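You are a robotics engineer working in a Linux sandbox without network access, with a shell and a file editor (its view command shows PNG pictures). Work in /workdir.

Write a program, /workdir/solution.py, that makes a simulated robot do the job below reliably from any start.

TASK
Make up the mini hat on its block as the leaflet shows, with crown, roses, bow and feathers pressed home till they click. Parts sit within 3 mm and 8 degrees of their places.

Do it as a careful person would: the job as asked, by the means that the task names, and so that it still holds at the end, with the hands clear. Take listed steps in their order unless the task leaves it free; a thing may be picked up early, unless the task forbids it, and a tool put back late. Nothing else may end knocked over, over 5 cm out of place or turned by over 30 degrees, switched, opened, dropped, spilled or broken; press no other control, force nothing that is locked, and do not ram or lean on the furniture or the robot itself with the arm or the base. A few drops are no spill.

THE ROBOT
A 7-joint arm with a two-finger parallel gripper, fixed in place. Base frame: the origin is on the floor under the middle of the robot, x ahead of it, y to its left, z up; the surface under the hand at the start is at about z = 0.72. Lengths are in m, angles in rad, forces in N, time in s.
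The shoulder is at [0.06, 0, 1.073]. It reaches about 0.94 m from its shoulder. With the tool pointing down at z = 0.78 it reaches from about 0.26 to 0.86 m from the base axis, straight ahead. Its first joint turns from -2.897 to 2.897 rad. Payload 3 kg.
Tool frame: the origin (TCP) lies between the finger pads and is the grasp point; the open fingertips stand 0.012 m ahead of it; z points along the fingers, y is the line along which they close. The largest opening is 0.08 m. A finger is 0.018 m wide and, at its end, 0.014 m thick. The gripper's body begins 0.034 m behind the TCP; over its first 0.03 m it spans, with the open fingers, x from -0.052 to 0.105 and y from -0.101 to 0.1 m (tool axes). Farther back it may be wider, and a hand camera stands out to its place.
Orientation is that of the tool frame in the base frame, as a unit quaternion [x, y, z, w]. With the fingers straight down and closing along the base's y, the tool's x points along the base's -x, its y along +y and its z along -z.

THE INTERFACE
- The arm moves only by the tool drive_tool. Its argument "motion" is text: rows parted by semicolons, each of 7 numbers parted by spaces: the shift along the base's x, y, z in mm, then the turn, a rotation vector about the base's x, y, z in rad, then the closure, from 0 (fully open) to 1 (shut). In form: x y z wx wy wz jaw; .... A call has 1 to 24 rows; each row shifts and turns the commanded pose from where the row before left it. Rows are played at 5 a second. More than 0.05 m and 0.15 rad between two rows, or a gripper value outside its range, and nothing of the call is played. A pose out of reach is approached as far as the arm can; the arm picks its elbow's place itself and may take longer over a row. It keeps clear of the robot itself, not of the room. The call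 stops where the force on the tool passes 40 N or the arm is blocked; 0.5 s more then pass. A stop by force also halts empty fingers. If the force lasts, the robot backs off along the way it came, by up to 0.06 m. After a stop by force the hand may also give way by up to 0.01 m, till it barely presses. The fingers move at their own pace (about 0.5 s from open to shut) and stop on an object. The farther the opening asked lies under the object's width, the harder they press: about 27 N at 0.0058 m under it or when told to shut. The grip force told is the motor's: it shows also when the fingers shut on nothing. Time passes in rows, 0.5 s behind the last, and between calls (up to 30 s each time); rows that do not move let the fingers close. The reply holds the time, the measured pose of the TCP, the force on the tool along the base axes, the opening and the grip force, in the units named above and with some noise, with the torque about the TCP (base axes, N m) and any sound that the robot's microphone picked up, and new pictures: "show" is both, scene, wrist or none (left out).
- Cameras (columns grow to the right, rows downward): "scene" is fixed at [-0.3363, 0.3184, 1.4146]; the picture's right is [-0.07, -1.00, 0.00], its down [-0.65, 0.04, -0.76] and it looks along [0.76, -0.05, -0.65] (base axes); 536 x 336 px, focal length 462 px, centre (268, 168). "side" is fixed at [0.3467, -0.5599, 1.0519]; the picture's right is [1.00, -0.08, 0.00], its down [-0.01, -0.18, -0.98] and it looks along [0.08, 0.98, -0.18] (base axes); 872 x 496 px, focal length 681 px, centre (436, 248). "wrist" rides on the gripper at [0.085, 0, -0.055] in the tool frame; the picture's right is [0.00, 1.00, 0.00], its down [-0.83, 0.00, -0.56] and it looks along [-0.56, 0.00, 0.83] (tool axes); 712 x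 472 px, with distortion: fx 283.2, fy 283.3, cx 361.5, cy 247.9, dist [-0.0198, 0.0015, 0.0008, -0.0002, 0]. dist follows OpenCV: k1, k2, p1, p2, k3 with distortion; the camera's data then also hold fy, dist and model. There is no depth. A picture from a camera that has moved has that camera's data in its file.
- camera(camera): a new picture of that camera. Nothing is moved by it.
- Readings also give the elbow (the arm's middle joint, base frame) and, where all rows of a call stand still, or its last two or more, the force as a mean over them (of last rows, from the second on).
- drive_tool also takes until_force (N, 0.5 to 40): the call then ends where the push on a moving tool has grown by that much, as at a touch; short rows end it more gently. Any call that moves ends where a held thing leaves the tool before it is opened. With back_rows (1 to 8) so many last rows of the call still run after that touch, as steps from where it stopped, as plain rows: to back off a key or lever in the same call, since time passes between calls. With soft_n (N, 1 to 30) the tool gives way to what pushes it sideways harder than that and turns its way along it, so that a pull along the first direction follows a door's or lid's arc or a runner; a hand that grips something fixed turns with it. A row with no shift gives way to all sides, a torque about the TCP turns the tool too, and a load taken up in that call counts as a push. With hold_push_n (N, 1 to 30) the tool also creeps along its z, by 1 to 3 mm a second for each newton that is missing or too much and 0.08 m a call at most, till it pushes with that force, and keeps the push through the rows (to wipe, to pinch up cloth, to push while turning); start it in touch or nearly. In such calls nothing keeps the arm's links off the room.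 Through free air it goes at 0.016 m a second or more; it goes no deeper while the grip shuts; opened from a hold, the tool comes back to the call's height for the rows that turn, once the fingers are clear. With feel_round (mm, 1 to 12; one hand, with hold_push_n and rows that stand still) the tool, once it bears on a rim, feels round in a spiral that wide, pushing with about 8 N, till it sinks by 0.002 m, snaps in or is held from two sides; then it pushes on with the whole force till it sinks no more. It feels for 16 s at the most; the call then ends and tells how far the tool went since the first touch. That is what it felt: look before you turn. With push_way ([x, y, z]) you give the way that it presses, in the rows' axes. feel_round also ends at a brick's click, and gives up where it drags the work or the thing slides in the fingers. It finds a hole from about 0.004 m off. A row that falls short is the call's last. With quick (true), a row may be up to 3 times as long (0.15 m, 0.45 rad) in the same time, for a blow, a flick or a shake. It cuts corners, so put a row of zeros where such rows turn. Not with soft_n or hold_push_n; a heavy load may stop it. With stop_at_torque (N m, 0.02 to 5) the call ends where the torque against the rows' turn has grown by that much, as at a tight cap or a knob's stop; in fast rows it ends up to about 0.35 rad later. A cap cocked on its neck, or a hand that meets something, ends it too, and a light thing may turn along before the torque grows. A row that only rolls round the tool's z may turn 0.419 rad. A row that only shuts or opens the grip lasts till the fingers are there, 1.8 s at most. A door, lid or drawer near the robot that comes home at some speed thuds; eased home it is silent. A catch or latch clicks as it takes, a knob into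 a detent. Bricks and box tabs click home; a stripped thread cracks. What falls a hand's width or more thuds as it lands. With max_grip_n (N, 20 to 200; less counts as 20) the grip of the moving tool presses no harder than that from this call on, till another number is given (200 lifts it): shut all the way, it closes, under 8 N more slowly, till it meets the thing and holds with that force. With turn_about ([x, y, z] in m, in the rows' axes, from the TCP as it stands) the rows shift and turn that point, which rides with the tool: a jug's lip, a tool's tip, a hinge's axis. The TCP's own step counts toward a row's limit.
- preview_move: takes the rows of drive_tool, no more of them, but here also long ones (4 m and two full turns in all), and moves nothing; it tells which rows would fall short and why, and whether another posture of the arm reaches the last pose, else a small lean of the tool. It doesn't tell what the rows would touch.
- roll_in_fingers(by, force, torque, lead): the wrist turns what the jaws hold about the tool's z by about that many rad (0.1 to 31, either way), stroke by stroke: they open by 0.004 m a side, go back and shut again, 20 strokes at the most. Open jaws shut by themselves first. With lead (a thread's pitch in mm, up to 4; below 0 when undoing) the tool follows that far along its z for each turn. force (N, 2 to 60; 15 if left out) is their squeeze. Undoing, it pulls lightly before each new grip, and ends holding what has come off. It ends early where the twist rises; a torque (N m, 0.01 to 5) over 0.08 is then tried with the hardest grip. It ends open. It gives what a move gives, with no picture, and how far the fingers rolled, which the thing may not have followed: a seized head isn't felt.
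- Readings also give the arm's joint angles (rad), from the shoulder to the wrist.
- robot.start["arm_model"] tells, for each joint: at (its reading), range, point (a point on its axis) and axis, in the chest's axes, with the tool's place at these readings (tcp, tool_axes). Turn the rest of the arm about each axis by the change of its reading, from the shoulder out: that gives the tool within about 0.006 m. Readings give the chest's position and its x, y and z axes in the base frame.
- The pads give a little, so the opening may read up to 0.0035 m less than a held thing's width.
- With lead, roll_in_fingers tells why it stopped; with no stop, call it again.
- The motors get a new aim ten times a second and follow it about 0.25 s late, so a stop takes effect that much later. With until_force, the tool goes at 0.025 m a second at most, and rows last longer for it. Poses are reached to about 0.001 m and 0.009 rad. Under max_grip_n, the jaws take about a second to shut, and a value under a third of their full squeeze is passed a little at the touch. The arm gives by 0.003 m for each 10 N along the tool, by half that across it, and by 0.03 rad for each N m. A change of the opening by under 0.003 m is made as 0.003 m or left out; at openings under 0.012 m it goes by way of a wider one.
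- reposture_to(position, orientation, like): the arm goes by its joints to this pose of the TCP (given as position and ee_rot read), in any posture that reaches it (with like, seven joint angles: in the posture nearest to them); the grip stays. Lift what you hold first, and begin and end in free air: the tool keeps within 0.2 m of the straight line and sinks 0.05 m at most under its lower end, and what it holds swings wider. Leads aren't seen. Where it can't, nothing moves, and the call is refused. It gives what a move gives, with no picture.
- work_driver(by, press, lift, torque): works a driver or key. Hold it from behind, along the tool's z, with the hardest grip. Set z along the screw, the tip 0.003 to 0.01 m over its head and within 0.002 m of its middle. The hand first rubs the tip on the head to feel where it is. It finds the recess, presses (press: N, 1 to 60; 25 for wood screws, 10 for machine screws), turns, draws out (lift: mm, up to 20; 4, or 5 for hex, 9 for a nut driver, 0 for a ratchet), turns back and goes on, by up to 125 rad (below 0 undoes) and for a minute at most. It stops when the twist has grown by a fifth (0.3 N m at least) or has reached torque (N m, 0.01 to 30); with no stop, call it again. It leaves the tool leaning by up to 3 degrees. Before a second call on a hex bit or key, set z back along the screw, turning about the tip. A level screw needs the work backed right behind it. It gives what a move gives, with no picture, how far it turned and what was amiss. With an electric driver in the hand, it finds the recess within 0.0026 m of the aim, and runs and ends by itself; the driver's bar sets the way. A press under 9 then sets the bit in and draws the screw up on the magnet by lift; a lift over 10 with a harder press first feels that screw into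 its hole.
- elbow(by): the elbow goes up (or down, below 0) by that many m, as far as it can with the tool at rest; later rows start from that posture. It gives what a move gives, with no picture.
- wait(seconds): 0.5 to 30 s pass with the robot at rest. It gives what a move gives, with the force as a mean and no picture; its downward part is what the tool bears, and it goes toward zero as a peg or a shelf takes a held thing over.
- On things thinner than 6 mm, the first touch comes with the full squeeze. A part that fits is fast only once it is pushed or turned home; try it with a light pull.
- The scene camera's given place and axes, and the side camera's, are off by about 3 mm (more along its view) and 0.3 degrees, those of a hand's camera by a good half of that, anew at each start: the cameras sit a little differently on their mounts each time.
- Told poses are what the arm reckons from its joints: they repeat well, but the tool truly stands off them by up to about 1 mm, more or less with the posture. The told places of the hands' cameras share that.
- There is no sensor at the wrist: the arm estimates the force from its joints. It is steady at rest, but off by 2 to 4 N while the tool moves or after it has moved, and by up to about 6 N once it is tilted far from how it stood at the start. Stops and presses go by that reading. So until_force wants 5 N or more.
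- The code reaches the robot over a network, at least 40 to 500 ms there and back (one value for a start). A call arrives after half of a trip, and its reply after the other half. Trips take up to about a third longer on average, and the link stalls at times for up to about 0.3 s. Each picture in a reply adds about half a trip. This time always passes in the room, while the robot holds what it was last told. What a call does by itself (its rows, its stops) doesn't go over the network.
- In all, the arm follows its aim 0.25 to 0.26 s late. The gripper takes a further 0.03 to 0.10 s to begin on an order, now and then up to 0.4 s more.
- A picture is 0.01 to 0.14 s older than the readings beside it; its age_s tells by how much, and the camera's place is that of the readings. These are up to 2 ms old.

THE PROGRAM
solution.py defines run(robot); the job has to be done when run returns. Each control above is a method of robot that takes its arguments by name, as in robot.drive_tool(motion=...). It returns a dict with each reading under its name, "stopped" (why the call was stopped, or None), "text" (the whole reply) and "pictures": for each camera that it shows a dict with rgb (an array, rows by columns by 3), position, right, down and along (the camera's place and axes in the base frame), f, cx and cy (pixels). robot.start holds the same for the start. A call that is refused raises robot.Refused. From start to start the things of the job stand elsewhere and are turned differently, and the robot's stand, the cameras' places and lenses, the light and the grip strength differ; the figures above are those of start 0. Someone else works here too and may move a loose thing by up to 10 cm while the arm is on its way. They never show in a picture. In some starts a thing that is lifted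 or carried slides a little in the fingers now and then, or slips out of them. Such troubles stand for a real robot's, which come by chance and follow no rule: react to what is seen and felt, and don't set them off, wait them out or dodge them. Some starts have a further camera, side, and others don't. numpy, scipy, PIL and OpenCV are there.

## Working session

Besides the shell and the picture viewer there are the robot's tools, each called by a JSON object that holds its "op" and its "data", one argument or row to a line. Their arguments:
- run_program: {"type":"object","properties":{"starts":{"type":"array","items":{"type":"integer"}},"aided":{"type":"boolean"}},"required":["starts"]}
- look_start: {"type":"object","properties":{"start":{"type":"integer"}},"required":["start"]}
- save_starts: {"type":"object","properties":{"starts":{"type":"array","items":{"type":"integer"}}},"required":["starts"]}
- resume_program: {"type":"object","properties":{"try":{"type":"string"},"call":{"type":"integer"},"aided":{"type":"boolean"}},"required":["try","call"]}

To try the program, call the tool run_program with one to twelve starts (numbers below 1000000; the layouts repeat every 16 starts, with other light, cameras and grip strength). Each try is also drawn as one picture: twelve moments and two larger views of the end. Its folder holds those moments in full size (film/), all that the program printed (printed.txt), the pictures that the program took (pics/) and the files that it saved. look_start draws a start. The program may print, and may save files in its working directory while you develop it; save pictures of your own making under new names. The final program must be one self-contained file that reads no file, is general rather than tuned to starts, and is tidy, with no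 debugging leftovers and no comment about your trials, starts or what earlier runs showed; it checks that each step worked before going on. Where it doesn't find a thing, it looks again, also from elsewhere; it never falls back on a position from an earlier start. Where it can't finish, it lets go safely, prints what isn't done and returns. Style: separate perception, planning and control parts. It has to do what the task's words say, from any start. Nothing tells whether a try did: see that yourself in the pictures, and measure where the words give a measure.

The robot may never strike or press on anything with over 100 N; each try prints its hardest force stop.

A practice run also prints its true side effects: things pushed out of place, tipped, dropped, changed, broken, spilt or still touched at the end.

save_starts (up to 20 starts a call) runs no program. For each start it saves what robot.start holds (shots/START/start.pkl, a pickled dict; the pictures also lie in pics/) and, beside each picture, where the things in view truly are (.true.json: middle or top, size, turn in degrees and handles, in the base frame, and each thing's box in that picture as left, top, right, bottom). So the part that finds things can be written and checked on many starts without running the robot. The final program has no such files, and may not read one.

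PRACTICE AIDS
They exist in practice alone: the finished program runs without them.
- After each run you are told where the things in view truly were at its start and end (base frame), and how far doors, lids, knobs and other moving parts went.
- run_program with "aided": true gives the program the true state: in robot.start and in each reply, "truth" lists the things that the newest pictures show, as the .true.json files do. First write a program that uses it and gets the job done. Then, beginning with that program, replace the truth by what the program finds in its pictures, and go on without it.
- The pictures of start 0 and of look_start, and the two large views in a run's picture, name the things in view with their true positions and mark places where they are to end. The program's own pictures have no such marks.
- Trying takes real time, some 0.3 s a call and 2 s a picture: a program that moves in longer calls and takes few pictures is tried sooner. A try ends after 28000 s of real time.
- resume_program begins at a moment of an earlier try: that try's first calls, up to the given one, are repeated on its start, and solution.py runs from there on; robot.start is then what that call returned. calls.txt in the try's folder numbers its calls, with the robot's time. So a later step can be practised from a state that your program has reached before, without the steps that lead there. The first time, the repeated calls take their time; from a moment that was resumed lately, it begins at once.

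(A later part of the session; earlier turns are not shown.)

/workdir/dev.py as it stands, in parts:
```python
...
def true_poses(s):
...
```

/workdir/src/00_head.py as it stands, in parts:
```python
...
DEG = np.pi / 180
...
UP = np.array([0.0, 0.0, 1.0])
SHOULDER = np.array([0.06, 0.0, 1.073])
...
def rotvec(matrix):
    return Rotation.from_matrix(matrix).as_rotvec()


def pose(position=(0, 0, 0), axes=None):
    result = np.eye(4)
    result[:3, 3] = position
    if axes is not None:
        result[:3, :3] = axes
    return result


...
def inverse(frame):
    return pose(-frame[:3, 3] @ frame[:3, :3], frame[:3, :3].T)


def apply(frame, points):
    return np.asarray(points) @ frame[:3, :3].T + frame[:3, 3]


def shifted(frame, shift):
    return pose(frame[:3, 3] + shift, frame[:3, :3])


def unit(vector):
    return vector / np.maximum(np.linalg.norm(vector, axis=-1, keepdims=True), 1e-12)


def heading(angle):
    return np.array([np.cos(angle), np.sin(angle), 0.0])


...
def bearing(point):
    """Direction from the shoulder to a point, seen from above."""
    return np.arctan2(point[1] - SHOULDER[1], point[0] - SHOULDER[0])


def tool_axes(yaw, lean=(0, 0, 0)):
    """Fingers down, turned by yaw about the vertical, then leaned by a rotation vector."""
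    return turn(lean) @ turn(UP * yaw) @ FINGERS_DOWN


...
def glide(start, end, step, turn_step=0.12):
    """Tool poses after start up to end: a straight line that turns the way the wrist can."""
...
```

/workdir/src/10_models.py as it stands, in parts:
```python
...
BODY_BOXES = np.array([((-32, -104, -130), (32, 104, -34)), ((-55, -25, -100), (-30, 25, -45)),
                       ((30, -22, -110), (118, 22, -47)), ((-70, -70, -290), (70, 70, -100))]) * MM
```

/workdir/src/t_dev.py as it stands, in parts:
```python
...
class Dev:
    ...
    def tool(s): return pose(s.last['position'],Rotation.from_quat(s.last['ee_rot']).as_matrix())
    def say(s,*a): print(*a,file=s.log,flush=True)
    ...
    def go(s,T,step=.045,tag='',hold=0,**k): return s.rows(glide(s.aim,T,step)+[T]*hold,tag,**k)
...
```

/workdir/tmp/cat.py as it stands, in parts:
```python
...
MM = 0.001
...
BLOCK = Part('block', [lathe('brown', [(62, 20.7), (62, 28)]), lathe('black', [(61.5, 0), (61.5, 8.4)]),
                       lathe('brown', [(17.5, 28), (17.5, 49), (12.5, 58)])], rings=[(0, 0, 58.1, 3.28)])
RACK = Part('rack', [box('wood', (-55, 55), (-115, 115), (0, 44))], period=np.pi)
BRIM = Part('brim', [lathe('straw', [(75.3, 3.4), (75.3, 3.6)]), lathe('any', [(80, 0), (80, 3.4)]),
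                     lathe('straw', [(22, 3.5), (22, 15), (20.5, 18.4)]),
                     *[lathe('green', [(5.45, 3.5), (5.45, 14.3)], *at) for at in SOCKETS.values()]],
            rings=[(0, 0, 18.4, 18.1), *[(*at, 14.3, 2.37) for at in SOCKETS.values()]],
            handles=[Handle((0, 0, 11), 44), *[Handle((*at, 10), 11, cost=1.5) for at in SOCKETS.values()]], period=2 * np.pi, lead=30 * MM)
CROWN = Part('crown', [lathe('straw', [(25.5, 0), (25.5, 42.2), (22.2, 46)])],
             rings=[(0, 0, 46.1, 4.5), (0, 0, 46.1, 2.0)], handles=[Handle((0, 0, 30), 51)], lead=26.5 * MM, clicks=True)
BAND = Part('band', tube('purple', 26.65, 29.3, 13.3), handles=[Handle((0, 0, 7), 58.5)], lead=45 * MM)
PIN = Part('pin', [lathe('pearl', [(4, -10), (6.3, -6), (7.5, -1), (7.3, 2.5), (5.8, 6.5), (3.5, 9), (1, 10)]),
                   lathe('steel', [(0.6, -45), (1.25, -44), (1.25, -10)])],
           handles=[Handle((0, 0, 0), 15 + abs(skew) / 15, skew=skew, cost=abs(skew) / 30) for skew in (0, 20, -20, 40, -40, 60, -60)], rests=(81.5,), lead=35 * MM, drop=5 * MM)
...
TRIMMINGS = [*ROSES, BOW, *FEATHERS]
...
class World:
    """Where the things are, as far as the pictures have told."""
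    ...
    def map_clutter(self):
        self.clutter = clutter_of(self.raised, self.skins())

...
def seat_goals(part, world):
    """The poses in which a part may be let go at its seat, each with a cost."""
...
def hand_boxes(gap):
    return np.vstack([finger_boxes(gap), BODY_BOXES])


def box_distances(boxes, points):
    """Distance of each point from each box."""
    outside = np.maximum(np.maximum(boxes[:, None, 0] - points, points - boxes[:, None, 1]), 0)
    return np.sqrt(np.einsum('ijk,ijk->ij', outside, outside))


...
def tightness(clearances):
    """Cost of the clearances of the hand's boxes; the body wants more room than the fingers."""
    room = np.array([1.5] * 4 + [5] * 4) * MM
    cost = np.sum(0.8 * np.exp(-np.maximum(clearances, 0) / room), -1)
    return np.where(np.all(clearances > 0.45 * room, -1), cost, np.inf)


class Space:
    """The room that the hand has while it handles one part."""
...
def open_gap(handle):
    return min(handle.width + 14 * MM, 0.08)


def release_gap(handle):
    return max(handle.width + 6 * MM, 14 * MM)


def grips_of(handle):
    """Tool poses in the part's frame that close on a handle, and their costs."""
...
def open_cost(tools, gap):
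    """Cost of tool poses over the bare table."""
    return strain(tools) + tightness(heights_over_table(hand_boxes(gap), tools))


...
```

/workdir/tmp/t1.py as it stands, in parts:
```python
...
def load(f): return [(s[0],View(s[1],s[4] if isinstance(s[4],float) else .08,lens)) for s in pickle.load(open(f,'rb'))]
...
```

```bash
cd /workdir && cat src/40_search.py src/50_plan.py
```

```text
# ======================================================================================
# Perception: finding the parts, and whatever else stands about
# ======================================================================================

CELL = 3 * MM
FAIR, SURE = 0.36, 0.52     # merits of a fit that pass where a part is expected, and anywhere


def resting(part, lean, yaw, place, floor=TABLE_Z):
    """Pose of a part that lies on a level floor, with its first piece over the place."""
    axes = turn(UP * yaw) @ turn(np.array(part.rest_axis) * lean * DEG)
    position = np.array([*place[:2], 0]) - axes @ part.pieces[0].middle
    position[2] = floor - (part.corners @ axes[2]).min()
    return pose(position, axes)


def likeness_at(views, colour, points):
    """Likeness of a table of points to a colour; nearer views count more."""
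    total, weight = 0.0, 1e-6
    for view in views:
        pixels = view.project(points)
        share = sample(view.free(), pixels) / np.linalg.norm(points - view.camera[:3, 3], axis=-1) ** 4
        total, weight = total + share * sample(view.likeness(colour), pixels), weight + share
    return (total / weight).astype(np.float32)


def template(part, frame):
    """Weights that reward the part's colour within its plan and punish it round about."""
    half = int(part.radius / CELL) + 18
    plan = np.zeros((2 * half + 1,) * 2, np.uint8)
    for piece in part.pieces:
        if piece.colour == part.pieces[0].colour:
            cells = (apply(frame, piece.corners)[:, :2] / CELL + half).round().astype(np.int32)
            cv2.fillConvexPoly(plan, cv2.convexHull(cells), 1)
    border = cv2.dilate(plan, cv2.getStructuringElement(cv2.MORPH_ELLIPSE, (11, 11))) - cv2.dilate(plan, np.ones((3, 3)))
    smear = max(np.ptp(apply(frame, part.pieces[0].corners)[:, 2]) - 0.018, MM) / 2.5
    return cv2.GaussianBlur((plan / plan.sum() - 0.8 * border / border.sum()).astype(np.float32), (0, 0), smear / CELL)


def yaws_of(part, lean, step=15 * DEG):
    """The turns about the vertical that tell apart the poses of a part with that lean."""
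    period = part.period if lean % 180 == 0 else 2 * np.pi
    return np.arange(0, max(period - 1e-6, 1e-6), step)


def likely_poses(part, lean, views, centre, radius, floor, vacant):
    """The poses at which the views show most of the part's colour in the part's shape."""
    frames = [resting(part, lean, yaw, (0, 0), floor) for yaw in yaws_of(part, lean, (6 if part is RACK else 45) * DEG)]
    ticks = np.arange(-radius - part.radius, radius + part.radius, CELL)
    height = apply(frames[0], part.pieces[0].middle)[2]
    points = np.stack(np.meshgrid(centre[0] + ticks, centre[1] + ticks, height), -1)[:, :, 0]
    likeness = likeness_at(views, part.pieces[0].colour, points)
    responses = np.array([cv2.filter2D(likeness, -1, template(part, frame), borderType=cv2.BORDER_CONSTANT)
                          for frame in frames])
    best = responses.max(0)
    peaks = np.argwhere((best == cv2.dilate(best, np.ones((11, 11)))) & (best > 0.1))
    peaks = sorted((at for at in map(tuple, peaks) if vacant(points[at])), key=lambda at: -best[at])
    return [shifted(frames[responses[:, at[0], at[1]].argmax()], points[at] * (1, 1, 0))
            for at in peaks[:5] if best[at] > 0.5 * best[peaks[0]]]


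def best_views(part, frame, views, others, count=3):
    """The views that show most of the part's outline."""
    def worth(view):
        return len(outline(part, frame, view, others)[0]) / np.linalg.norm(view.camera[:3, 3] - frame[:3, 3])
    return sorted(views, key=worth, reverse=True)[:count]


def best_of(part, starts, views, others, shift):
    """The best fit from rough poses that may be off by shift mm, at any turn about the vertical."""
    def level_fit(start, seen_in, shift, about):
        about *= len(yaws_of(part, round(tilt_of(start) / DEG))) > 1
        return fit(part, start, seen_in, spread(shift, shift, about_z=about), others, pivot=pivot)

    pivot, rough, results = part.pieces[0].middle, [], [Fit(np.eye(4))]
    for start in starts:
        seen_in = best_views(part, start, views, others)
        rough.append((level_fit(start, seen_in, shift, 4), seen_in))
    for found, seen_in in rough:
        if found.merit() > 0.6 * max(other.merit() for other, _ in rough):
            centre, close = apply(found.pose, pivot), min(shift, 1.5)
            turned = [level_fit(upright(centre, yaw) @ pose(-centre) @ found.pose, seen_in, close, 7)
                      for yaw in yaws_of(part, round(tilt_of(found.pose) / DEG))]
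            results.append(level_fit(max(turned, key=Fit.merit).pose, seen_in, close, 3))
    return max(results, key=Fit.merit)


def matched_points(left, right):
    """Points in space that two views from side by side agree on."""
    base = right.camera[:3, 3] - left.camera[:3, 3]
    down = unit(np.cross(left.camera[:3, 2] + right.camera[:3, 2], base))
    focal, (columns, rows) = left.focal[0], np.meshgrid(np.arange(-430, 430), np.arange(-240, 240))
    rays = np.dstack([columns / focal, rows / focal, np.ones(rows.shape)]) @ [unit(base), down, np.cross(unit(base), down)]
    images, free = [], []
    for view in (left, right):
        pixels = view.project(view.camera[:3, 3] + rays).astype(np.float32)
        images.append(cv2.remap(cv2.GaussianBlur(view.rgb, (0, 0), 0.8), pixels, None, cv2.INTER_LINEAR,
                                borderMode=cv2.BORDER_REPLICATE))
        free.append(cv2.erode(sample(view.free(), pixels), np.ones((11, 11))) > 0.5)
    matcher = cv2.StereoSGBM_create(0, 160, 5, P1=600, P2=2400, disp12MaxDiff=1, uniquenessRatio=15,
                                    speckleWindowSize=60, speckleRange=1)
    disparity = matcher.compute(*images) / 16
    texture = cv2.blur(np.abs(cv2.Sobel(images[0].mean(2), -1, 1, 0)) / 8, (3, 3))
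    row, column = np.nonzero((disparity > 10) & free[0] & (texture > 2))
    disparity = disparity[row, column]
    points = left.camera[:3, 3] + rays[row, column] * (focal * np.linalg.norm(base) / disparity)[:, None]
    return points[free[1][row, np.maximum(column - disparity.round().astype(int), 0)]]


def raised_points(views):
    """Points over the table on which at least two pairs of neighbouring views agree."""
    clouds = []
    for left, right in zip(views, views[1:]):
        if left.camera[:3, 2] @ right.camera[:3, 2] > np.cos(20 * DEG):
            points = matched_points(left, right)
            clouds.append(thinned(points[abs(points[:, 2] - TABLE_Z - 0.17) < 0.158], 3 * MM))
    points = np.vstack([np.zeros((0, 3)), *clouds])
    votes = sum(cKDTree(cloud).query(points, distance_upper_bound=8 * MM)[0] < 1 for cloud in clouds)
    return points[votes >= 2]


def clutter_of(points, known):
    """The points that belong to no known thing, smoothed, with the gaps in their surface closed."""
    points = points[cKDTree(known).query(points, distance_upper_bound=0.02)[0] > 1]
    points = points[cKDTree(points[points[:, 2] > TABLE_Z + 0.028]).query(points)[0] < 0.02]
    groups = cKDTree(points).query_ball_point(thinned(points, 5 * MM), 0.012)
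    points = thinned(np.array([points[group].mean(0) for group in groups if len(group) >= 8]).reshape(-1, 3), 5 * MM)
    cell, half = 8 * MM, 160
    heights = np.zeros((2 * half + 1,) * 2, np.float32)
    np.maximum.at(heights, tuple((points[:, :2] / cell).round().astype(int).clip(-half, half).T + half), points[:, 2])
    closed = cv2.morphologyEx(heights, cv2.MORPH_CLOSE, np.ones((5, 5)))
    gaps = (closed > 0) & (heights == 0)
    return np.vstack([points, np.c_[(np.argwhere(gaps) - half) * cell, closed[gaps] - cell]])


class World:
    """Where the things are, as far as the pictures have told."""

    def __init__(self):
        self.poses = {}
        self.seated = []                    # the parts that are on the hat
        self.raised = np.zeros((0, 3))      # points over the table, of known things and others
        self.clutter = np.zeros((0, 3))
        self.on_table = []                  # points known to lie on the table

    def others(self, part):
        return [(other, frame) for other, frame in self.poses.items() if other is not part]

    def skins(self, without=None):
        return np.vstack([np.zeros((1, 3))] + [apply(frame, part.skin) for part, frame in self.others(without)])

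    def note(self, part, frame):
        """Takes a new pose over; the hat moves as a whole, and the rack with what stands in it."""
        if part in self.poses and (part in (BLOCK, RACK) or part in self.seated):
            change = frame @ inverse(self.poses[part])
            for other in [p for p in TRIMMINGS if self.in_rack(p)] if part is RACK else [BLOCK, *self.seated]:
                self.poses[other] = change @ self.poses[other]
        self.poses[part] = frame

    def holes(self):
        return apply(self.poses[RACK], np.array(RACK_HOLES) * MM) if RACK in self.poses else np.zeros((0, 3))

    def in_rack(self, part):
        return part in self.poses and np.any(np.linalg.norm(self.holes() - self.poses[part][:3, 3], axis=1) < 0.01)

    def map_clutter(self):
        self.clutter = clutter_of(self.raised, self.skins())

    def search(self, part, views, centre, radius):
        """Looks for a loose part in the holes of the rack and on the table round centre."""
        others = self.others(part)
        taken = cKDTree(np.vstack([self.skins(part), self.clutter])[:, :2])

        def vacant(point):
            return taken.query(point[:2])[0] > 5 * MM and np.linalg.norm((point - SHOULDER)[:2]) < 0.95

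        found = self.search_rack(part, views) if part in TRIMMINGS else Fit(np.eye(4))
        for lean in part.rests:
            if found.merit() < SURE:
                starts = likely_poses(part, lean, views, centre, radius, TABLE_Z, vacant)
                found = max(found, best_of(part, starts, views, others, max(6, 160 * part.radius)), key=Fit.merit)
        return found

    def search_rack(self, part, views):
        piece, others = part.pieces[0], self.others(part)
        starts = [upright(hole, yaw_of(self.poses[RACK])) for hole in self.holes()
                  if all(np.linalg.norm(hole - frame[:3, 3]) > 0.01 for _, frame in others)]
        core = 0.6 * piece.corners + 0.4 * piece.middle
        starts.sort(key=lambda start: -likeness_at(views, piece.colour, apply(start, core)[None]).mean())
        return best_of(part, starts[:2], views, others, 1.5)


# ======================================================================================
# Planning
# ======================================================================================

HOVER = 0.05    # height over a grasp at which the hand stops to look


def seat_of(part):
    """The thing that a part goes on, and the part's pose there."""
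    if part is BRIM:
        return BLOCK, pose(UP * 28 * MM)
    if part is PIN:
        return CROWN, pose(UP * 56 * MM)
    if part in TRIMMINGS:
        return BRIM, pose(np.array([*SOCKETS[part.name], 14.3]) * MM)
    return BRIM, pose(UP * (3.5 if part is CROWN else 4) * MM)


def seat_goals(part, world):
    """The poses in which a part may be let go at its seat, each with a cost."""
    base, seat = seat_of(part)
    seat = shifted(world.poses[base] @ seat, UP * part.drop)
    if part is BRIM:
        # The hand comes in from the roses' side with the pin, which is easiest half sideways to the arm.
        facing = bearing(seat[:3, 3]) - np.pi / 2
        return [(upright(seat[:3, 3], facing + turned * DEG), abs(abs(turned) - 45) / 60) for turned in range(-75, 76, 15)]
    spins = np.arange(0, 2 * np.pi - 1e-6, part.period or 15 * DEG)
    return [(seat @ upright((0, 0, 0), spin), 0.3 * (part in ROSES and spin > 0)) for spin in spins]


def strain(tools):
    """How awkward each tool pose is for the arm; inf where it is beyond reach."""
    along = tools[..., :3, 2]
    wrist = tools[..., :3, 3] - 0.207 * along - SHOULDER
    wrist = wrist - 0.088 * unit(wrist - np.sum(wrist * along, -1, keepdims=True) * along)
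    stretch, outward = np.linalg.norm(wrist, axis=-1), np.arctan2(wrist[..., 1], wrist[..., 0])
    slope = (np.arccos(np.clip((stretch ** 2 + 0.0476) / (0.786 * stretch), -1, 1))
             - np.arcsin(wrist[..., 2] / stretch) + 12 * DEG)
    bend = np.arctan2(-along[..., 2], along[..., 0] * np.cos(outward) + along[..., 1] * np.sin(outward)) - slope
    yaw = np.arctan2(-tools[..., 1, 0] - tools[..., 0, 1], tools[..., 1, 1] - tools[..., 0, 0])
    roll = np.abs(wrap(yaw - outward - 0.75))
    tilt = np.arccos(np.clip(-along[..., 2], -1, 1))
    cost = (np.exp((np.minimum(stretch, 0.705) - 0.705) / 0.015) + 0.5 * (roll / 2.6) ** 6
            + (np.minimum(bend + 5 * DEG, 0) / (25 * DEG)) ** 2 + tilt / (30 * DEG))
    return np.where((stretch < 0.705) & (stretch > 0.22) & (roll < 2.6) & (tilt < 55 * DEG), cost, np.inf)


def hand_boxes(gap):
    return np.vstack([finger_boxes(gap), BODY_BOXES])


def box_distances(boxes, points):
    """Distance of each point from each box."""
    outside = np.maximum(np.maximum(boxes[:, None, 0] - points, points - boxes[:, None, 1]), 0)
    return np.sqrt(np.einsum('ijk,ijk->ij', outside, outside))


def heights_over_table(boxes, tools):
    """Height of each box's lowest corner, for each tool pose."""
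    upward = tools[..., None, 2, :3]
    return tools[..., None, 2, 3] + np.minimum(boxes[:, 0] * upward, boxes[:, 1] * upward).sum(-1) - TABLE_Z


def tightness(clearances):
    """Cost of the clearances of the hand's boxes; the body wants more room than the fingers."""
    room = np.array([1.5] * 4 + [5] * 4) * MM
    cost = np.sum(0.8 * np.exp(-np.maximum(clearances, 0) / room), -1)
    return np.where(np.all(clearances > 0.45 * room, -1), cost, np.inf)


class Space:
    """The room that the hand has while it handles one part."""

    def __init__(self, world, part=None):
        self.world, self.part = world, part
        tall = thinned(world.clutter[world.clutter[:, 2] > TABLE_Z + 0.23], 0.02)
        walls = [tall + UP * rise for rise in np.arange(0.04, 0.4, 0.04)]
        known = world.skins(part)
        self.points = np.vstack([known, world.clutter, *walls])
        self.margins = np.where(np.arange(len(self.points)) < len(known), 0, 3 * MM)
        self.costs, self.banned = {}, []

    def clearances(self, tool, boxes):
        """Distance from each box to the nearest obstacle other than the table, up to 3 cm."""
        lowest = heights_over_table(boxes, tool).min() + TABLE_Z
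        local = apply(inverse(tool), self.points)
        near = ((self.points[:, 2] > lowest - 0.03) & np.all(local > boxes[:, 0].min(0) - 0.03, 1)
                & np.all(local < boxes[:, 1].max(0) + 0.03, 1))
        return (box_distances(boxes, local[near]) - self.margins[near]).min(1, initial=0.03)

    def cost(self, tool, gap):
        """Cost of coming straight down to a pose."""
        for banned in self.banned:
            if np.linalg.norm((banned - tool)[:3, 3]) < 0.02 and np.linalg.norm((banned - tool)[:3, :3]) < 0.3:
                return np.inf
        key = ((tool.round(4) + 0.0).tobytes(), gap)
        if key not in self.costs:
            boxes = hand_boxes(gap)
            clearances = self.clearances(tool, boxes)
            if np.isfinite(tightness(clearances)):
                clearances = np.minimum(clearances, self.clearances(shifted(tool, UP * 0.03), boxes))
            self.costs[key] = float(tightness(clearances))
        return self.costs[key]

    def route(self, start, end, boxes):
        """Corners of the lowest clear way from start to end: up, across and down."""
        def clearance(corners):
            tools = np.array([corners[0], *glide(*corners, 0.025, 0.2)])
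            if np.isinf(strain(tools[[0, -1]])).any() and corners[0][2, 3] > lowest:
                return -1.0
            return min(min(self.clearances(tool, boxes).min(), heights_over_table(boxes, tool).min()) for tool in tools)

        lowest, tried = max(start[2, 3], end[2, 3]), []
        for height in lowest + np.arange(0, 0.25, 0.02):
            corners = [shifted(tool, UP * (height - tool[2, 3])) for tool in (start, end)]
            tried.append((clearance(corners), corners))
            if tried[-1][0] > 0.02:
                break
        room, corners = max(tried, key=lambda entry: entry[0])
        if room < 2 * MM:
            raise Trouble('no clear way for the hand')
        return [*corners, end]

    def viewpoints(self, target):
        """Tool poses from which the camera sees a point, one for each side that it can come from."""
        outward = bearing(target)
        farthest = max(np.linalg.norm((target - SHOULDER)[:2]), 0.6)
        for side in (0, 70, -70, 180, 35, -35, 125):
            for lean, ahead, distance in ((0, 0.07, 0.17), (0, 0, 0.19), (25, 0.03, 0.2), (25, 0.03, 0.28), (35, 0, 0.36)):
                axes = tool_axes(outward + side * DEG, heading(outward - np.pi / 2) * lean * DEG)
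                tool = pose(target + axes @ (ahead, 0, -distance), axes)
                if (np.isfinite(strain(tool)) and np.linalg.norm((tool[:3, 3] - SHOULDER)[:2]) <= farthest + MM
                        and tool[2, 3] > TABLE_Z + 0.16 and self.clearances(tool, hand_boxes(0.08)).min() > 0.02):
                    yield tool
                    break

    def free_spots(self, radius):
        """Places on the table with room round them, the best first."""
        table = np.array(self.world.on_table)[:, :2]
        grid = np.stack(np.meshgrid(*(np.arange(low, high, 0.01) for low, high in zip(table.min(0), table.max(0)))), -1)
        sides = ConvexHull(table).equations
        grid = grid[np.all(grid @ sides[:, :2].T + sides[:, 2] < 0, -1)]
        room = cKDTree(self.points[:, :2]).query(grid)[0]
        worth = np.minimum(room, 0.12) - 0.15 * np.abs(np.linalg.norm(grid - SHOULDER[:2], axis=1) - 0.54)
        spots = []
        for index in np.argsort(-worth):
            if room[index] > radius and len(spots) < 3 and all(np.linalg.norm(grid[index] - spot) > 0.06 for spot in spots):
                spots.append(grid[index])
        return spots


@dataclass
class Transfer:
    """A way to take a part up and to bring it to a goal."""
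    handle: Handle
    grip: np.ndarray    # the tool in the part's frame
    goal: np.ndarray
    cost: float


def open_gap(handle):
    return min(handle.width + 14 * MM, 0.08)


def release_gap(handle):
    return max(handle.width + 6 * MM, 14 * MM)


def grips_of(handle):
    """Tool poses in the part's frame that close on a handle, and their costs."""
    pitches = [0] + [sign * pitch for pitch in (12, 25, 37, 45, 57, 70, 82, 90, 135, 155, 168, 180) for sign in (1, -1)]
    spin, pitch, aside, deep = (values.ravel() for values in np.meshgrid(
        np.arange(0, 360, handle.step), pitches, (0, -4.5, 4.5), (0, 2, 4, 6, 8)))
    grips = np.tile(np.eye(4), (len(spin), 1, 1))
    square = FINGERS_DOWN @ turn((0, -82 * DEG * (handle.skew != 0), 0)) @ turn(UP * handle.skew * DEG)
    grips[:, :3, :3] = turn(np.outer(spin, UP * DEG)) @ square @ turn(np.outer(-pitch, (0, DEG, 0)))
    grips[:, :3, 3] = handle.middle - np.einsum('ijk,ik->ij', grips[:, :3, :3], np.c_[aside, 0 * aside, deep] * MM)
    return grips, handle.cost + 0.05 * deep + 0.08 * np.abs(aside)


def open_cost(tools, gap):
    """Cost of tool poses over the bare table."""
    return strain(tools) + tightness(heights_over_table(hand_boxes(gap), tools))


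def best_goal(space, handle, grip, goals):
    """The cheapest of the goals for a part held with that grip, with its cost."""
    gap, best = release_gap(handle), (None, np.inf)
    tools = np.array([goal @ grip for goal, _ in goals])
    costs = np.array([cost for _, cost in goals]) + open_cost(tools, gap)
    for index in np.argsort(costs):
        if costs[index] < best[1]:
            best = min(best, (goals[index][0], costs[index] + space.cost(tools[index], gap)), key=lambda entry: entry[1])
    return best


def best_transfer(part, start, goals, space, seating):
    """The cheapest way to bring a part from start to one of the goals; None if there is none."""
    best = Transfer(None, None, None, np.inf)
    for handle in part.handles:
        grips, costs = grips_of(handle)
        costs = costs + open_cost(start @ grips, open_gap(handle))
        # To seat a part, the camera has to see the end that goes in first.
        usable = np.isfinite(costs) & ((grips[:, 2, 0] < 0.5) & (handle.skew == 0) | (not seating))
        grips, costs = grips[usable], costs[usable]
        bounds = costs + np.min([cost + open_cost(goal @ grips, release_gap(handle)) for goal, cost in goals], axis=0)
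        for index in np.argsort(bounds):
            grip, bound = grips[index], bounds[index] + 0.1
            if bound >= best.cost:
                break
            extra = tightness(box_distances(hand_boxes(open_gap(handle)), apply(inverse(grip), part.skin)).min(1))
            if bound + extra < best.cost:
                extra += space.cost(start @ grip, open_gap(handle))
            if bound + extra < best.cost:
                goal, cost = best_goal(space, handle, grip, goals)
                best = min(best, Transfer(handle, grip, goal, costs[index] + extra + cost), key=lambda way: way.cost)
    return best if np.isfinite(best.cost) else None


def staging_goals(part, spot, space, seats):
    """Poses at a spot of the table from which the part can be brought straight to its seat, with that cost."""
    goals = []
    for lean in part.rests:
        yaws = yaws_of(part, lean, 30 * DEG)
        for yaw in yaws:
            start = resting(part, lean, yaw, spot)
            onward = best_transfer(part, start, seats, space, True)
            spins = np.arange(0, 360, 15 if len(yaws) == 1 else 360) * DEG
            goals += [(start @ upright((0, 0, 0), spin), onward.cost) for spin in spins if onward]
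    return goals
```

```bash
cd /workdir && cat dev.py par.sh src/t_dev.py src/t_survey.py src/t_pin5.py tmp/s2.py tmp/p3.py tmp/h1.py
```

```text
"""development helpers: loads the concatenated sources as a module"""
import glob,json,pickle,sys,time,types,os
import numpy as np, cv2
np.set_printoptions(precision=2,suppress=True,linewidth=170)
_src=''.join(open(f).read() for f in sorted(glob.glob('/workdir/src/[0-9]*.py')))
open('/workdir/tmp/cat.py','w').write(_src)
exec(compile(_src,'/workdir/tmp/cat.py','exec'))
def sheet(ims,cols,name='/workdir/tmp/a.png'):
    H=max(i.shape[0] for i in ims);W=max(i.shape[1] for i in ims)
    ims=[np.pad(i,((0,H-i.shape[0]),(0,W-i.shape[1]),(0,0))) for i in ims]
    while len(ims)%cols: ims.append(np.zeros_like(ims[0]))
    cv2.imwrite(name,np.vstack([np.hstack(ims[r:r+cols]) for r in range(0,len(ims),cols)]))
def raw_truth(s):
    th={}
    for f in glob.glob(f'/workdir/shots/{s}/pics/*.true.json'):
        for t in json.load(open(f))['things']: th[(t['name'],tuple(t['centre']))]=t
    return list(th.values())
def true_poses(s):
    T=raw_truth(s%16); out={}
    for t in T:
        c=np.array(t['centre']); y=t['yaw']*DEG; n=t['name']
        for k,nm in (('block','hat block'),('brim','straw hat brim'),('crown','straw hat crown'),('band','hat band')):
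            if n==nm: out[k]=upright([c[0],c[1],.72],y)
        if n=='pearl hatpin':
            a=heading(y+np.pi/2); out['pin']=pose([*(c-a*.0175)[:2],.7275],turn(UP*(y-np.pi/2))@turn([0,82*DEG,0]))
        if n=='hat bow':
            F=upright([c[0],c[1],.764],y); F=F@pose([-.03,.03,0]); out['rack']=shifted(F,-UP*.044)
            for k,(x,yy) in {'red rose':(30,-90),'yellow rose':(-30,-90),'pink rose':(-30,-30),'bow':(30,-30),'left feather':(-30,90),'right feather':(30,90)}.items(): out[k]=F@pose([x*MM,yy*MM,0])
    return out
def survey_data(s):
    return pickle.load(open(glob.glob(f'/workdir/runs/01[56]_start{s}/survey.pkl')[0],'rb'))
def gam(rgb,g=.65): return (255*(rgb[...,::-1]/255)**g).astype(np.uint8)
def overlay(view,uv,k=3,box=None,pad=15,cols=None):
    x0,y0,x1,y1=box if box else (max(0,int(uv[:,0].min()-pad)),max(0,int(uv[:,1].min()-pad)),int(uv[:,0].max()+pad),int(uv[:,1].max()+pad))
    im=cv2.resize(gam(view.rgb[y0:y1,x0:x1]),None,fx=k,fy=k,interpolation=cv2.INTER_CUBIC)
    for i,p in enumerate(uv): cv2.circle(im,tuple(np.round(((p-[x0,y0])+.5)*k-.5).astype(int)),1,(0,255,0) if cols is None else cols[i],-1)
    return im
#!/bin/bash
# runs a script over all 16 layouts on two cores
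export OMP_NUM_THREADS=1 OPENBLAS_NUM_THREADS=1
python $1 0,1,2,3,4,5,6,7 > tmp/o1.txt 2>&1 & sleep 1; python $1 8,9,10,11,12,13,14,15 > tmp/o2.txt 2>&1; wait; cat tmp/o1.txt tmp/o2.txt
import pickle
class Dev:
    def __init__(s, robot):
        s.r=robot; s.last=robot.start; s.aim=s.tool; s.jaw=0.0 if robot.start['finger_gap']>.078 else (1.0 if robot.start['finger_force']>5 else 1-robot.start['finger_gap']/.08); s.log=open('log.txt','w'); s.S=[]
    @property
    def tool(s): return pose(s.last['position'],Rotation.from_quat(s.last['ee_rot']).as_matrix())
    def say(s,*a): print(*a,file=s.log,flush=True)
    def rows(s,poses,tag='',**k):
        out=[];a=s.aim
        for p in poses:
            out.append(' '.join('%.5f'%v for v in [*(p[:3,3]-a[:3,3])*1000,*rotvec(p[:3,:3]@a[:3,:3].T),s.jaw])); a=p
        s.aim=a
        while out:
            s.last=s.r.drive_tool(motion=';'.join(out[:24]),**k); out=out[24:]
            if s.last['stopped']: break
        if s.last['stopped'] or 'hold_push_n' in k or 'soft_n' in k: s.aim=s.tool
        r=s.last
        ex={k:v for k,v in r.items() if not k.startswith(('joints allow','stopped in','mean')) and k not in('t','position','ee_rot','ft_force','ft_torque','finger_gap','finger_force','joint angles','elbow','chest position','chest axes','stopped','text','pictures','truth')}
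        s.say(tag,'t',r['t'],'p',r['position'],'F',r['ft_force'],'T',r['ft_torque'],'gap',r['finger_gap'],r['finger_force'],'q',r['joint angles'],(r['stopped'] or '')[:150].replace('the force on the tool changed by as much as was asked; the commanded pose now lies on the row\'s line, as far along as the tool got','UF'),ex or '')
        return r
    def go(s,T,step=.045,tag='',hold=0,**k): return s.rows(glide(s.aim,T,step)+[T]*hold,tag,**k)
    def by(s,d,step=.045,tag='',**k): return s.go(shifted(s.aim,np.array(d,float)),step,tag,**k)
    def grip(s,w,tag='grip',**k): s.jaw=float(np.clip(1-w/.08,0,1)); return s.rows([s.aim]*2,tag,**k)
    def pic(s,name,truth=False):
        r=s.r.camera(camera='wrist'); s.S.append((name,r['pictures']['wrist'],s.last['position'],s.last['ee_rot'],s.last['finger_gap'],r.get('truth')))
        pickle.dump(s.S,open('close.pkl','wb'))
    def truth(s,*names):
        T=s.r.camera(camera='scene').get('truth',[])+s.r.camera(camera='wrist').get('truth',[])
        T=list({(t['name'],tuple(t['centre'])):t for t in T}.values())
        for t in T:
            if any(n in t['name'] for n in names): s.say('   truth',t['name'],t['centre'],t['yaw'],t['tilt'])
        return T
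    def over(s,T,z=.9,tag='over'):
        s.by([0,0,max(0,z-s.aim[2,3])],tag='up'); U=T.copy(); U[2,3]=z; s.go(U,tag=tag)
def run(robot):
    d=Dev(robot)
    def prev(T):
        a=d.aim; out=[]
        for p in glide(a,T,.3,.7):
            out.append(' '.join('%.5f'%v for v in [*(p[:3,3]-a[:3,3])*1000,*rotvec(p[:3,:3]@a[:3,:3].T),0])); a=p
        return 'would fall short' not in robot.preview_move(motion=';'.join(out))
    sc=robot.start['pictures']['scene']
    aim=sc['position']+sc['along']*(TABLE_Z-sc['position'][2])/sc['along'][2]
    b=bearing(aim); S=[]
    d.by([0,0,max(0,1.06-d.aim[2,3])])
    A=b+np.linspace(-32,32,6)*DEG
    if bearing(d.aim[:3,3])>b: A=A[::-1]
    for rad,lean,angs in ((.45,0,A),(.52,28,A[::-1])):
        for a in angs:
            p=SHOULDER+heading(a)*rad; p[2]=1.06
            T=pose(p,tool_axes(a,-heading(a+np.pi/2)*lean*DEG))
            if not prev(T): d.say('skip',a,lean); continue
            d.go(T,hold=1)
            S.append(robot.camera(camera='wrist')['pictures']['wrist'])
    pickle.dump((S,robot.start['pictures']['wrist']),open('survey.pkl','wb'))

def run(robot):
    d=Dev(robot); lens=Lens(CAMERA_MOUNT.copy(),np.array([0.02527358055114746, 0.0032527732849121083])); lens.mount[:3,3]=[0.0868990780203497, 0.000613987620722709, -0.058071106281343605]
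    def look(n):
        d.pic(n); return View(d.S[-1][1],d.last['finger_gap'],lens)
    v=look('a')
    c=fit(CROWN,upright([.4573,-.0178,.7515]),[v],spread(1,1,0.1),[(BAND,upright([.4573,-.0178,.7525]))]).pose
    h=pose([-.0040,0,.0092],turn([0,np.pi+39*DEG,0]))
    f=fit(PIN,v.tool@h,[v],spread(.5,.3,.5,5,1,5),[],v.tool[:3,:3],np.zeros(3)); H=inverse(v.tool)@f.pose
    d.say('crown',c[:3,3]*1000,'tip',apply(H,[0,0,-.045])*1000)
    d.truth('pin','crown')
    G=d.tool@H; axis=turn(swing(G[:3,2],UP))@G[:3,:3]
    wk=unit(d.tool[:3,0]*[1,1,0]); side=np.cross(UP,wk)
    for a,b in [(0,0),(1,0),(-1,0),(2,0),(-2,0),(0,1),(0,-1),(0,2),(0,-2),(3,0),(-3,0),(0,0)]:
        T=pose(c[:3,3]+UP*(.046+.045+.003)+(wk*a+side*b)*MM,axis)@inverse(H)
        d.go(T,hold=2,tag='to'); 
        d.by([0,0,-.009],step=.0015,until_force=5,tag='down')
        d.say('TRY',a,b,'depth',round((T[2,3]-d.tool[2,3])*1000-3,1),bool(d.last['stopped']))
        d.pic('d%d%d'%(a,b)); d.truth('pin')
        d.go(T,step=.004,tag='up')
    d.by([0,0,-.045],step=.002,until_force=6,tag='home'); d.pic('home'); d.truth('pin')
    d.grip(.025); d.by(-d.tool[:3,2]*.04); d.by([0,0,.05]); d.pic('end'); d.truth('pin','crown')
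import sys; sys.path.insert(0,'.')
from dev import *
P={p.name:p for p in [BLOCK,RACK,BRIM,CROWN,BAND,PIN,*TRIMMINGS]}
for s in map(int,sys.argv[1].split(',')):
    S,p0=survey_data(s); lens=calibrate(p0,.08); TP=true_poses(s); V=[View(p,.08,lens) for p in S]
    st=pickle.load(open(f'shots/{s}/start.pkl','rb')); sc=st['pictures']['scene']
    aim=sc['position']+sc['along']*(TABLE_Z-sc['position'][2])/sc['along'][2]; c=SHOULDER+heading(bearing(aim))*.6
    found={}; line='%2d'%s; t0=time.time(); R=raised_points(V); line+=' %.0fs'%(time.time()-t0)
    for part in (RACK,BLOCK,BRIM,CROWN,BAND,*TRIMMINGS,PIN):
        t=time.time(); oth=list(found.items())
        known=np.vstack([np.zeros((1,3))]+[apply(T,p.skin) for p,T in oth]); kt=cKDTree(known[:,:2])
        if part is PIN:
            cl=clutter_tops(R,known); ct=cKDTree(cl[cl[:,2]>.745,:2]); vac=lambda p:kt.query(p[:2])[0]>.006 and ct.query(p[:2])[0]>.006
        else: vac=lambda p:kt.query(p[:2])[0]>.006
        if part in TRIMMINGS:
            H=[upright(h,yaw_of(found[RACK])) for h in apply(found[RACK],np.array(RACK_HOLES)*MM) if all(np.linalg.norm(h-T[:3,3])>.01 for T in found.values())]
            L=[likeness_at(V,part.pieces[0].colour,apply(h,part.pieces[0].corners*.6+.4*part.pieces[0].middle)[None]).mean() for h in H]
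            C=[H[i] for i in np.argsort(L)[::-1][:2]]; f=best_of(part,C,V,oth,1.5)
        else:
            C=likely_poses(part,part.rests[0],V,c,.5,TABLE_Z,vac); f=best_of(part,C,V,oth,8)
        found[part]=f.pose; T=TP[part.name]
        if part in FEATHERS: T=min((TP[k.name] for k in FEATHERS),key=lambda T:np.linalg.norm(T[:3,3]-f.pose[:3,3]))
        dy=wrap(yaw_of(f.pose)-yaw_of(T))/DEG if part.period else (np.arccos(np.clip(f.pose[:3,2]@T[:3,2],-1,1))/DEG)
        if part in(RACK,BOW): dy=(dy+90)%180-90
        line+='|%s %.0f %.0f° %.2f'%(part.name[:3],np.linalg.norm((f.pose-T)[:2,3])*1000,dy,f.merit())
    print(line,'%.0fs'%(time.time()-t0),flush=True)
    pickle.dump((cl,{p.name:T for p,T in found.items()}),open(f'tmp/w{s}.pkl','wb'))
import sys; sys.path.insert(0,'.')
from dev import *
P={p.name:p for p in [BLOCK,RACK,BRIM,CROWN,BAND,PIN,*TRIMMINGS]}
def desc(T): y,l=tool_angles(T); return 'r%.2f y%d t%d'%(np.linalg.norm((T[:3,3]-SHOULDER)[:2]),(y-bearing(T[:3,3]))/DEG,np.linalg.norm(l)/DEG)
for s in map(int,sys.argv[1].split(',')):
    TP=true_poses(s); w=World(); w.raised=np.load(f'tmp/r{s}.npy'); w.poses={P[n]:T for n,T in TP.items()}; w.map_clutter()
    w.on_table=[p for k in (BLOCK,BRIM,CROWN,BAND,PIN,RACK) for p in apply(w.poses[k],k.corners)]
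    line='%2d'%s; t0=time.time(); extra=''
    for part in (BRIM,CROWN,BAND,*TRIMMINGS,PIN):
        sp=Space(w,PIN); st=w.poses[PIN]; pl=best_transfer(PIN,st,[(st,0)],sp,False); line+=' %4.1f'%pl.cost+('s' if pl.handle.skew else ' ') if pl else '  --  '
        sp=Space(w,part); seats=seat_goals(part,w); st=w.poses[part]
        pl=best_transfer(part,st,seats,sp,True)
        if pl is None: extra+=' NO '+part.name
        elif pl.cost>2.3: extra+=' [%s c%.1f %s > %s %s]'%(part.name,pl.cost,desc(st@pl.grip),desc(pl.goal@pl.grip),pl.handle.middle*1000 if part is not PIN else '')
        w.poses[part]=pl.goal if pl else seats[0][0]
    print(line,extra,'%.0fs'%(time.time()-t0),flush=True)
import sys; sys.path.insert(0,'.')
from dev import *
S=pickle.load(open(sorted(glob.glob('runs/*_start0/hand.pkl'))[-1],'rb')); ims=[]
for p,T,gap in [S[0],S[2],S[3],S[4]]:
    R=np.array([p['right'],p['down'],p['along']]); im=gam(p['rgb'],.7).copy()
    def pr(X): l=(X-p['position'])@R.T; return l[:,:2]/l[:,2:]*p['f']+(p['cx'],p['cy'])
    for lo,hi in hand_boxes(gap):
        C=np.array(np.meshgrid(*zip(lo,hi),indexing='ij')).reshape(3,-1).T; u=pr(apply(T,C)).round().astype(int)
        for i in range(8):
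            for k in (1,2,4):
                if not i&k: cv2.line(im,tuple(map(int,u[i])),tuple(map(int,u[i|k])),(0,200,0),1)
    ims.append(im[:,100:800])
sheet(ims,2)
```

```bash
cd /workdir && cat tmp/p4.py src/t_reach.py; python - <<'E'
import re
p='src/10_models.py'; s=open(p).read()
i=s.index('BODY_BOXES')
s=s[:i]+'''BODY_BOXES = np.array([((-22, -102, -60), (22, 102, -34)), ((-29, -104, -130), (29, 104, -60)),
                       ((-52, -22, -100), (-22, 22, -47)), ((22, -17, -110), (108, 17, -48)),
                       ((-60, -60, -290), (60, 60, -110))]) * MM
'''
open(p,'w').write(s)
p='src/50_plan.py'; s=open(p).read()
s=s.replace("room = np.array([1.5] * 4 + [5] * 4) * MM","room = np.array([1.5] * 4 + [5] * len(BODY_BOXES)) * MM")
open(p,'w').write(s)
E
./par.sh tmp/p3.py
```

```text
import sys; sys.path.insert(0,'.')
from dev import *
P={p.name:p for p in [BLOCK,RACK,BRIM,CROWN,BAND,PIN,*TRIMMINGS]}
ims=[]
for s,part in [(3,PIN),(6,PIN),(7,PIN),(9,PIN),(10,PIN),(11,PIN),(12,PIN),(13,PIN),(14,PIN),(15,PIN),(12,BRIM),(7,BAND)]:
    TP=true_poses(s); w=World(); w.raised=np.load(f'tmp/r{s}.npy'); w.poses={P[n]:T for n,T in TP.items()}; w.map_clutter()
    c=w.poses[part][:3,3]; cl=w.clutter
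    im=np.zeros((400,400,3),np.uint8); b=bearing(c); R=np.array([heading(b-np.pi/2)[:2],-heading(b)[:2]])
    px=lambda p:((p[...,:2]-c[:2])@R.T*1000+(200,200)).astype(int)
    for p,q in zip(cl,px(cl)): cv2.circle(im,tuple(map(int,q)),2,tuple(map(int,cv2.applyColorMap(np.uint8([[np.clip((p[2]-.72)/.27*255,0,255)]]),cv2.COLORMAP_JET)[0,0])),-1)
    for n,T in TP.items():
        for pc in P[n].pieces: cv2.polylines(im,[cv2.convexHull(px(apply(T,pc.corners)).astype(np.int32))],True,(255,255,255))
    cv2.circle(im,(200,200),104,(90,90,90)); cv2.putText(im,'%d r%.3f'%(s,np.linalg.norm((c-SHOULDER)[:2])),(3,390),0,.6,(0,0,255),2); im[0]=im[:,0]=128; ims.append(im)
sheet(ims,4)
def run(robot):
    d=Dev(robot)
    def prev(P):
        a=d.aim; out=[]
        for T in P:
            for p in glide(a,T,.3,.7):
                out.append(' '.join('%.5f'%v for v in [*(p[:3,3]-a[:3,3])*1000,*rotvec(p[:3,:3]@a[:3,:3].T),0])); a=p
        return robot.preview_move(motion=';'.join(out))
    import re
    seen=set()
    for name,th,dy,z in (('pick',45,180,.7365),('insert',37,0,.81)):
        for r in (.32,.38,.44,.5,.56,.62,.68):
            line=[]
            for ph in (0,30,60,90,120,150,180,-150,-120,-90,-60,-30):
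                zz=-UP*np.cos(th*DEG)+heading(ph*DEG)*np.sin(th*DEG); T=pose([.06+r,0,z],tool_axes((ph+dy)*DEG,swing(-UP,zz)))
                t=prev([shifted(T,UP*.15),T]); tx=t['text']
                key=re.sub(r'[-0-9.]+','',tx)
                if key not in seen and len(seen)<8: seen.add(key); d.say({k:v for k,v in t.items() if k!='text'})
                m=re.search(r'joint (\d)',tx)
                line.append('%4d:%s'%(ph,'ok' if 'short' not in tx else ('j'+m.group(1) if m else 'xx')))
            d.say(name,r,' '.join(line))
 0  1.0   1.0   1.0   1.0   1.0   1.0   1.0   1.0   1.0   1.0   [pin c6.5 r0.61 y190 t37 > r0.38 y-61 t45 ] 4s
 1  1.0   1.0   0.9   0.9   0.9   0.9   0.9   0.9   0.9   0.9   NO pin 4s
 2  0.9   0.9   0.9   0.9   0.9   0.9   0.9   0.9   0.9   0.9   NO pin 4s
 3  1.3   1.3   1.4   1.4   1.4   1.4   1.4   1.4   1.4   2.2s  NO pin 4s
 4  3.1s  3.1s  3.1s  3.1s  2.9s  2.9s  2.9s  1.5   1.5   1.5   NO pin 5s
 5  0.9   1.2   1.7   1.7   1.7   1.7   1.7   2.5s  2.5s  3.2s  NO pin 5s
 6  2.7s  2.7s  2.7s  2.7s  2.7s  2.7s  2.7s  2.7s  2.7s  2.7s  NO pin 6s
 7  2.3s  3.6s  3.8s  3.8s  3.9s  4.8s  5.0s  5.0s  5.0s  5.0s  NO band NO pin 9s
 8  2.0   2.0   2.0   2.0   2.0   2.0   1.4   1.4   1.4   1.4   NO pin 5s
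 9  --    --    --    --    --    --    --    --    --    --    NO pin 3s
10  --    --    6.5s  6.5s  6.5s  6.5s  6.5s  6.5s  6.4s  6.4s  NO pin 7s
11  --    --    --    --    --    --    --    --    3.3s  3.2s  NO pin 8s
12  3.4s  3.4s  3.4s  3.4s  3.4s  3.4s  3.4s  3.4s  3.4s  3.4s  NO brim NO pin 6s
13  --    --    --    --    --    --    --    --    --    --    NO pin 5s
14  --    --    --    --    --    --    --    --    --    4.5s  NO pin 7s
15  4.0s  4.1s  4.1s  4.1s  4.1s  4.1s  4.1s  4.1s  4.3s  4.3s  NO pin 8s
```

```bash
cd /workdir && sed -i 's/\[(3,PIN),(6,PIN),(7,PIN),(9,PIN),(10,PIN),(11,PIN),(12,PIN),(13,PIN),(14,PIN),(15,PIN),(12,BRIM),(7,BAND)\]/[(9,PIN),(10,PIN),(11,PIN),(13,PIN),(14,PIN),(12,BRIM)]/; s/sheet(ims,4)/sheet(ims,3)/' tmp/p4.py && python tmp/p4.py
```

```text
(no output)
```

View /workdir/tmp/a.png

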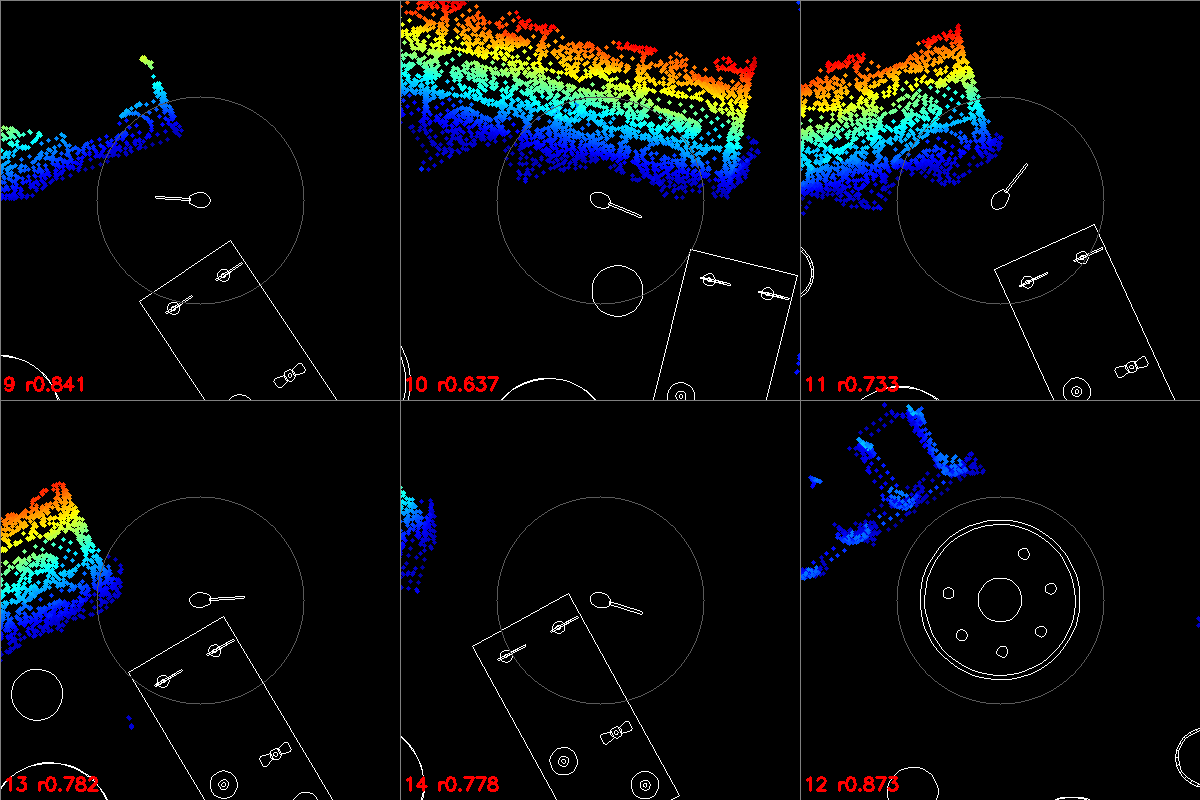

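```bash
cd /workdir && cat > tmp/p5.py <<'E'
import sys; sys.path.insert(0,'.')
from dev import *
P={p.name:p for p in [BLOCK,RACK,BRIM,CROWN,BAND,PIN,*TRIMMINGS]}
s=12;TP=true_poses(s); w=World(); w.raised=np.load(f'tmp/r{s}.npy'); w.poses={P[n]:T for n,T in TP.items()}; w.map_clutter()
sp=Space(w,BRIM); st=w.poses[BRIM]; goals=seat_goals(BRIM,w); print(np.linalg.norm((w.poses[BLOCK][:3,3]-SHOULDER)[:2]))
for h in BRIM.handles:
    g,c=grips_of(h); c1=open_cost(st@g,open_gap(h)); ok=np.isfinite(c1); g=g[ok]
    c2=np.min([cost+open_cost(G@g,release_gap(h)) for G,cost in goals],axis=0) if len(g) else np.zeros(0)
    ex=np.array([tightness(box_distances(hand_boxes(open_gap(h)),apply(inverse(x),BRIM.skin)).min(1)) for x in g])
    print(h.middle,ok.sum(),np.isfinite(c2).sum(),np.isfinite(ex).sum(),np.isfinite(ex+c2).sum())
E
python tmp/p5.py
cat > src/t_reach2.py <<'E'
def run(robot):
    d=Dev(robot)
    def prev(P):
        a=d.aim; out=[]
        for T in P:
            for p in glide(a,T,.3,.7):
                out.append(' '.join('%.5f'%v for v in [*(p[:3,3]-a[:3,3])*1000,*rotvec(p[:3,:3]@a[:3,:3].T),0])); a=p
        return 'would fall short' not in robot.preview_move(motion=';'.join(out))
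    def stretch(T):
        along=T[:3,2]; w=T[:3,3]-.207*along-SHOULDER; w=w-.088*unit(w-(w@along)*along); return np.linalg.norm(w)
    for th,side in ((0,0),(10,0),(18,0),(28,0),(20,40)):
        lo,hi=.7,.95
        for k in range(8):
            r=(lo+hi)/2; T=pose([.06+r,0,.735],tool_axes(.5,heading((side-90)*DEG)*th*DEG))
            if prev([shifted(T,UP*.1),T]): lo=r
            else: hi=r
        d.say(th,side,round(lo,4),round(stretch(T),4))
    b=bearing(d.aim[:3,3])
    for r in (.78,.80,.81,.82,.825,.83,.835,.84,.85):
        T=pose(SHOULDER*(1,1,0)+heading(b)*r+UP*.99,tool_axes(b+.5,heading(b-np.pi/2)*2*DEG))
        if not prev([T]): d.say('no',r)
        d.go(T,hold=3); d.say('ERR',r,round(stretch(T),4),(d.tool-T)[:3,3]*1000,rotvec(d.tool[:3,:3]@T[:3,:3].T)/DEG)
        if stretch(T)>.73: break
E
cat src/00_head.py src/t_dev.py src/t_reach2.py > solution.py
```

```text
0.6186186224161054
[0.   0.   0.01] 0 0 0 0
[-0.05 -0.01  0.01] 43 43 0 0
[-0.02 -0.05  0.01] 61 61 0 0
[ 0.02 -0.05  0.01] 34 34 0 0
[ 0.05 -0.01  0.01] 0 0 0 0
[-0.04  0.03  0.01] 0 0 0 0
[0.04 0.03 0.01] 0 0 0 0
```

{"op": "run_program", "data": {
  "starts": [0],
  "aided": true
}}

```text
start 0: the program ran to its end; ended at 9 s after 48 calls; force stops 0; side effects: none; picture: runs/019_start0/film.png
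truly, at the start (base frame, m): hat block middle [0.374, 0.213, 0.749], turned -43.0 degrees; straw hat brim middle [0.195, 0.391, 0.729], turned -80.0 degrees; hat band middle [0.275, 0.565, 0.726], turned 63.0 degrees; pearl hatpin middle [0.4, 0.526, 0.725], turned -23.0 degrees; straw hat crown middle [0.53, 0.323, 0.743], turned -170.0 degrees; hat feather middle [0.645, 0.273, 0.799], turned -43.0 degrees; hat rose middle [0.562, 0.104, 0.769], turned -43.0 degrees; hat rose middle [0.559, 0.189, 0.769], turned -43.0 degrees; hat rose middle [0.518, 0.145, 0.769], turned -43.0 degrees; hat bow middle [0.603, 0.149, 0.768], turned -43.0 degrees; hat feather middle [0.689, 0.232, 0.799], turned -43.0 degrees; trimmings block middle [0.601, 0.191, 0.742], turned -43.0 degrees
truly, at the end (base frame, m): hat block middle [0.374, 0.213, 0.749], turned -43.0 degrees; straw hat brim middle [0.195, 0.391, 0.729], turned -80.0 degrees; hat band middle [0.275, 0.565, 0.726], turned 63.0 degrees; pearl hatpin middle [0.4, 0.526, 0.725], turned -23.0 degrees; straw hat crown middle [0.53, 0.323, 0.743], turned -170.0 degrees; hat feather middle [0.645, 0.273, 0.799], turned -43.0 degrees; hat rose middle [0.562, 0.104, 0.769], turned -43.0 degrees; hat rose middle [0.559, 0.189, 0.769], turned -43.0 degrees; hat rose middle [0.518, 0.145, 0.769], turned -43.0 degrees; hat bow middle [0.603, 0.149, 0.768], turned -43.0 degrees; hat feather middle [0.689, 0.232, 0.799], turned -43.0 degrees; trimmings block middle [0.601, 0.191, 0.742], turned -43.0 degrees
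```

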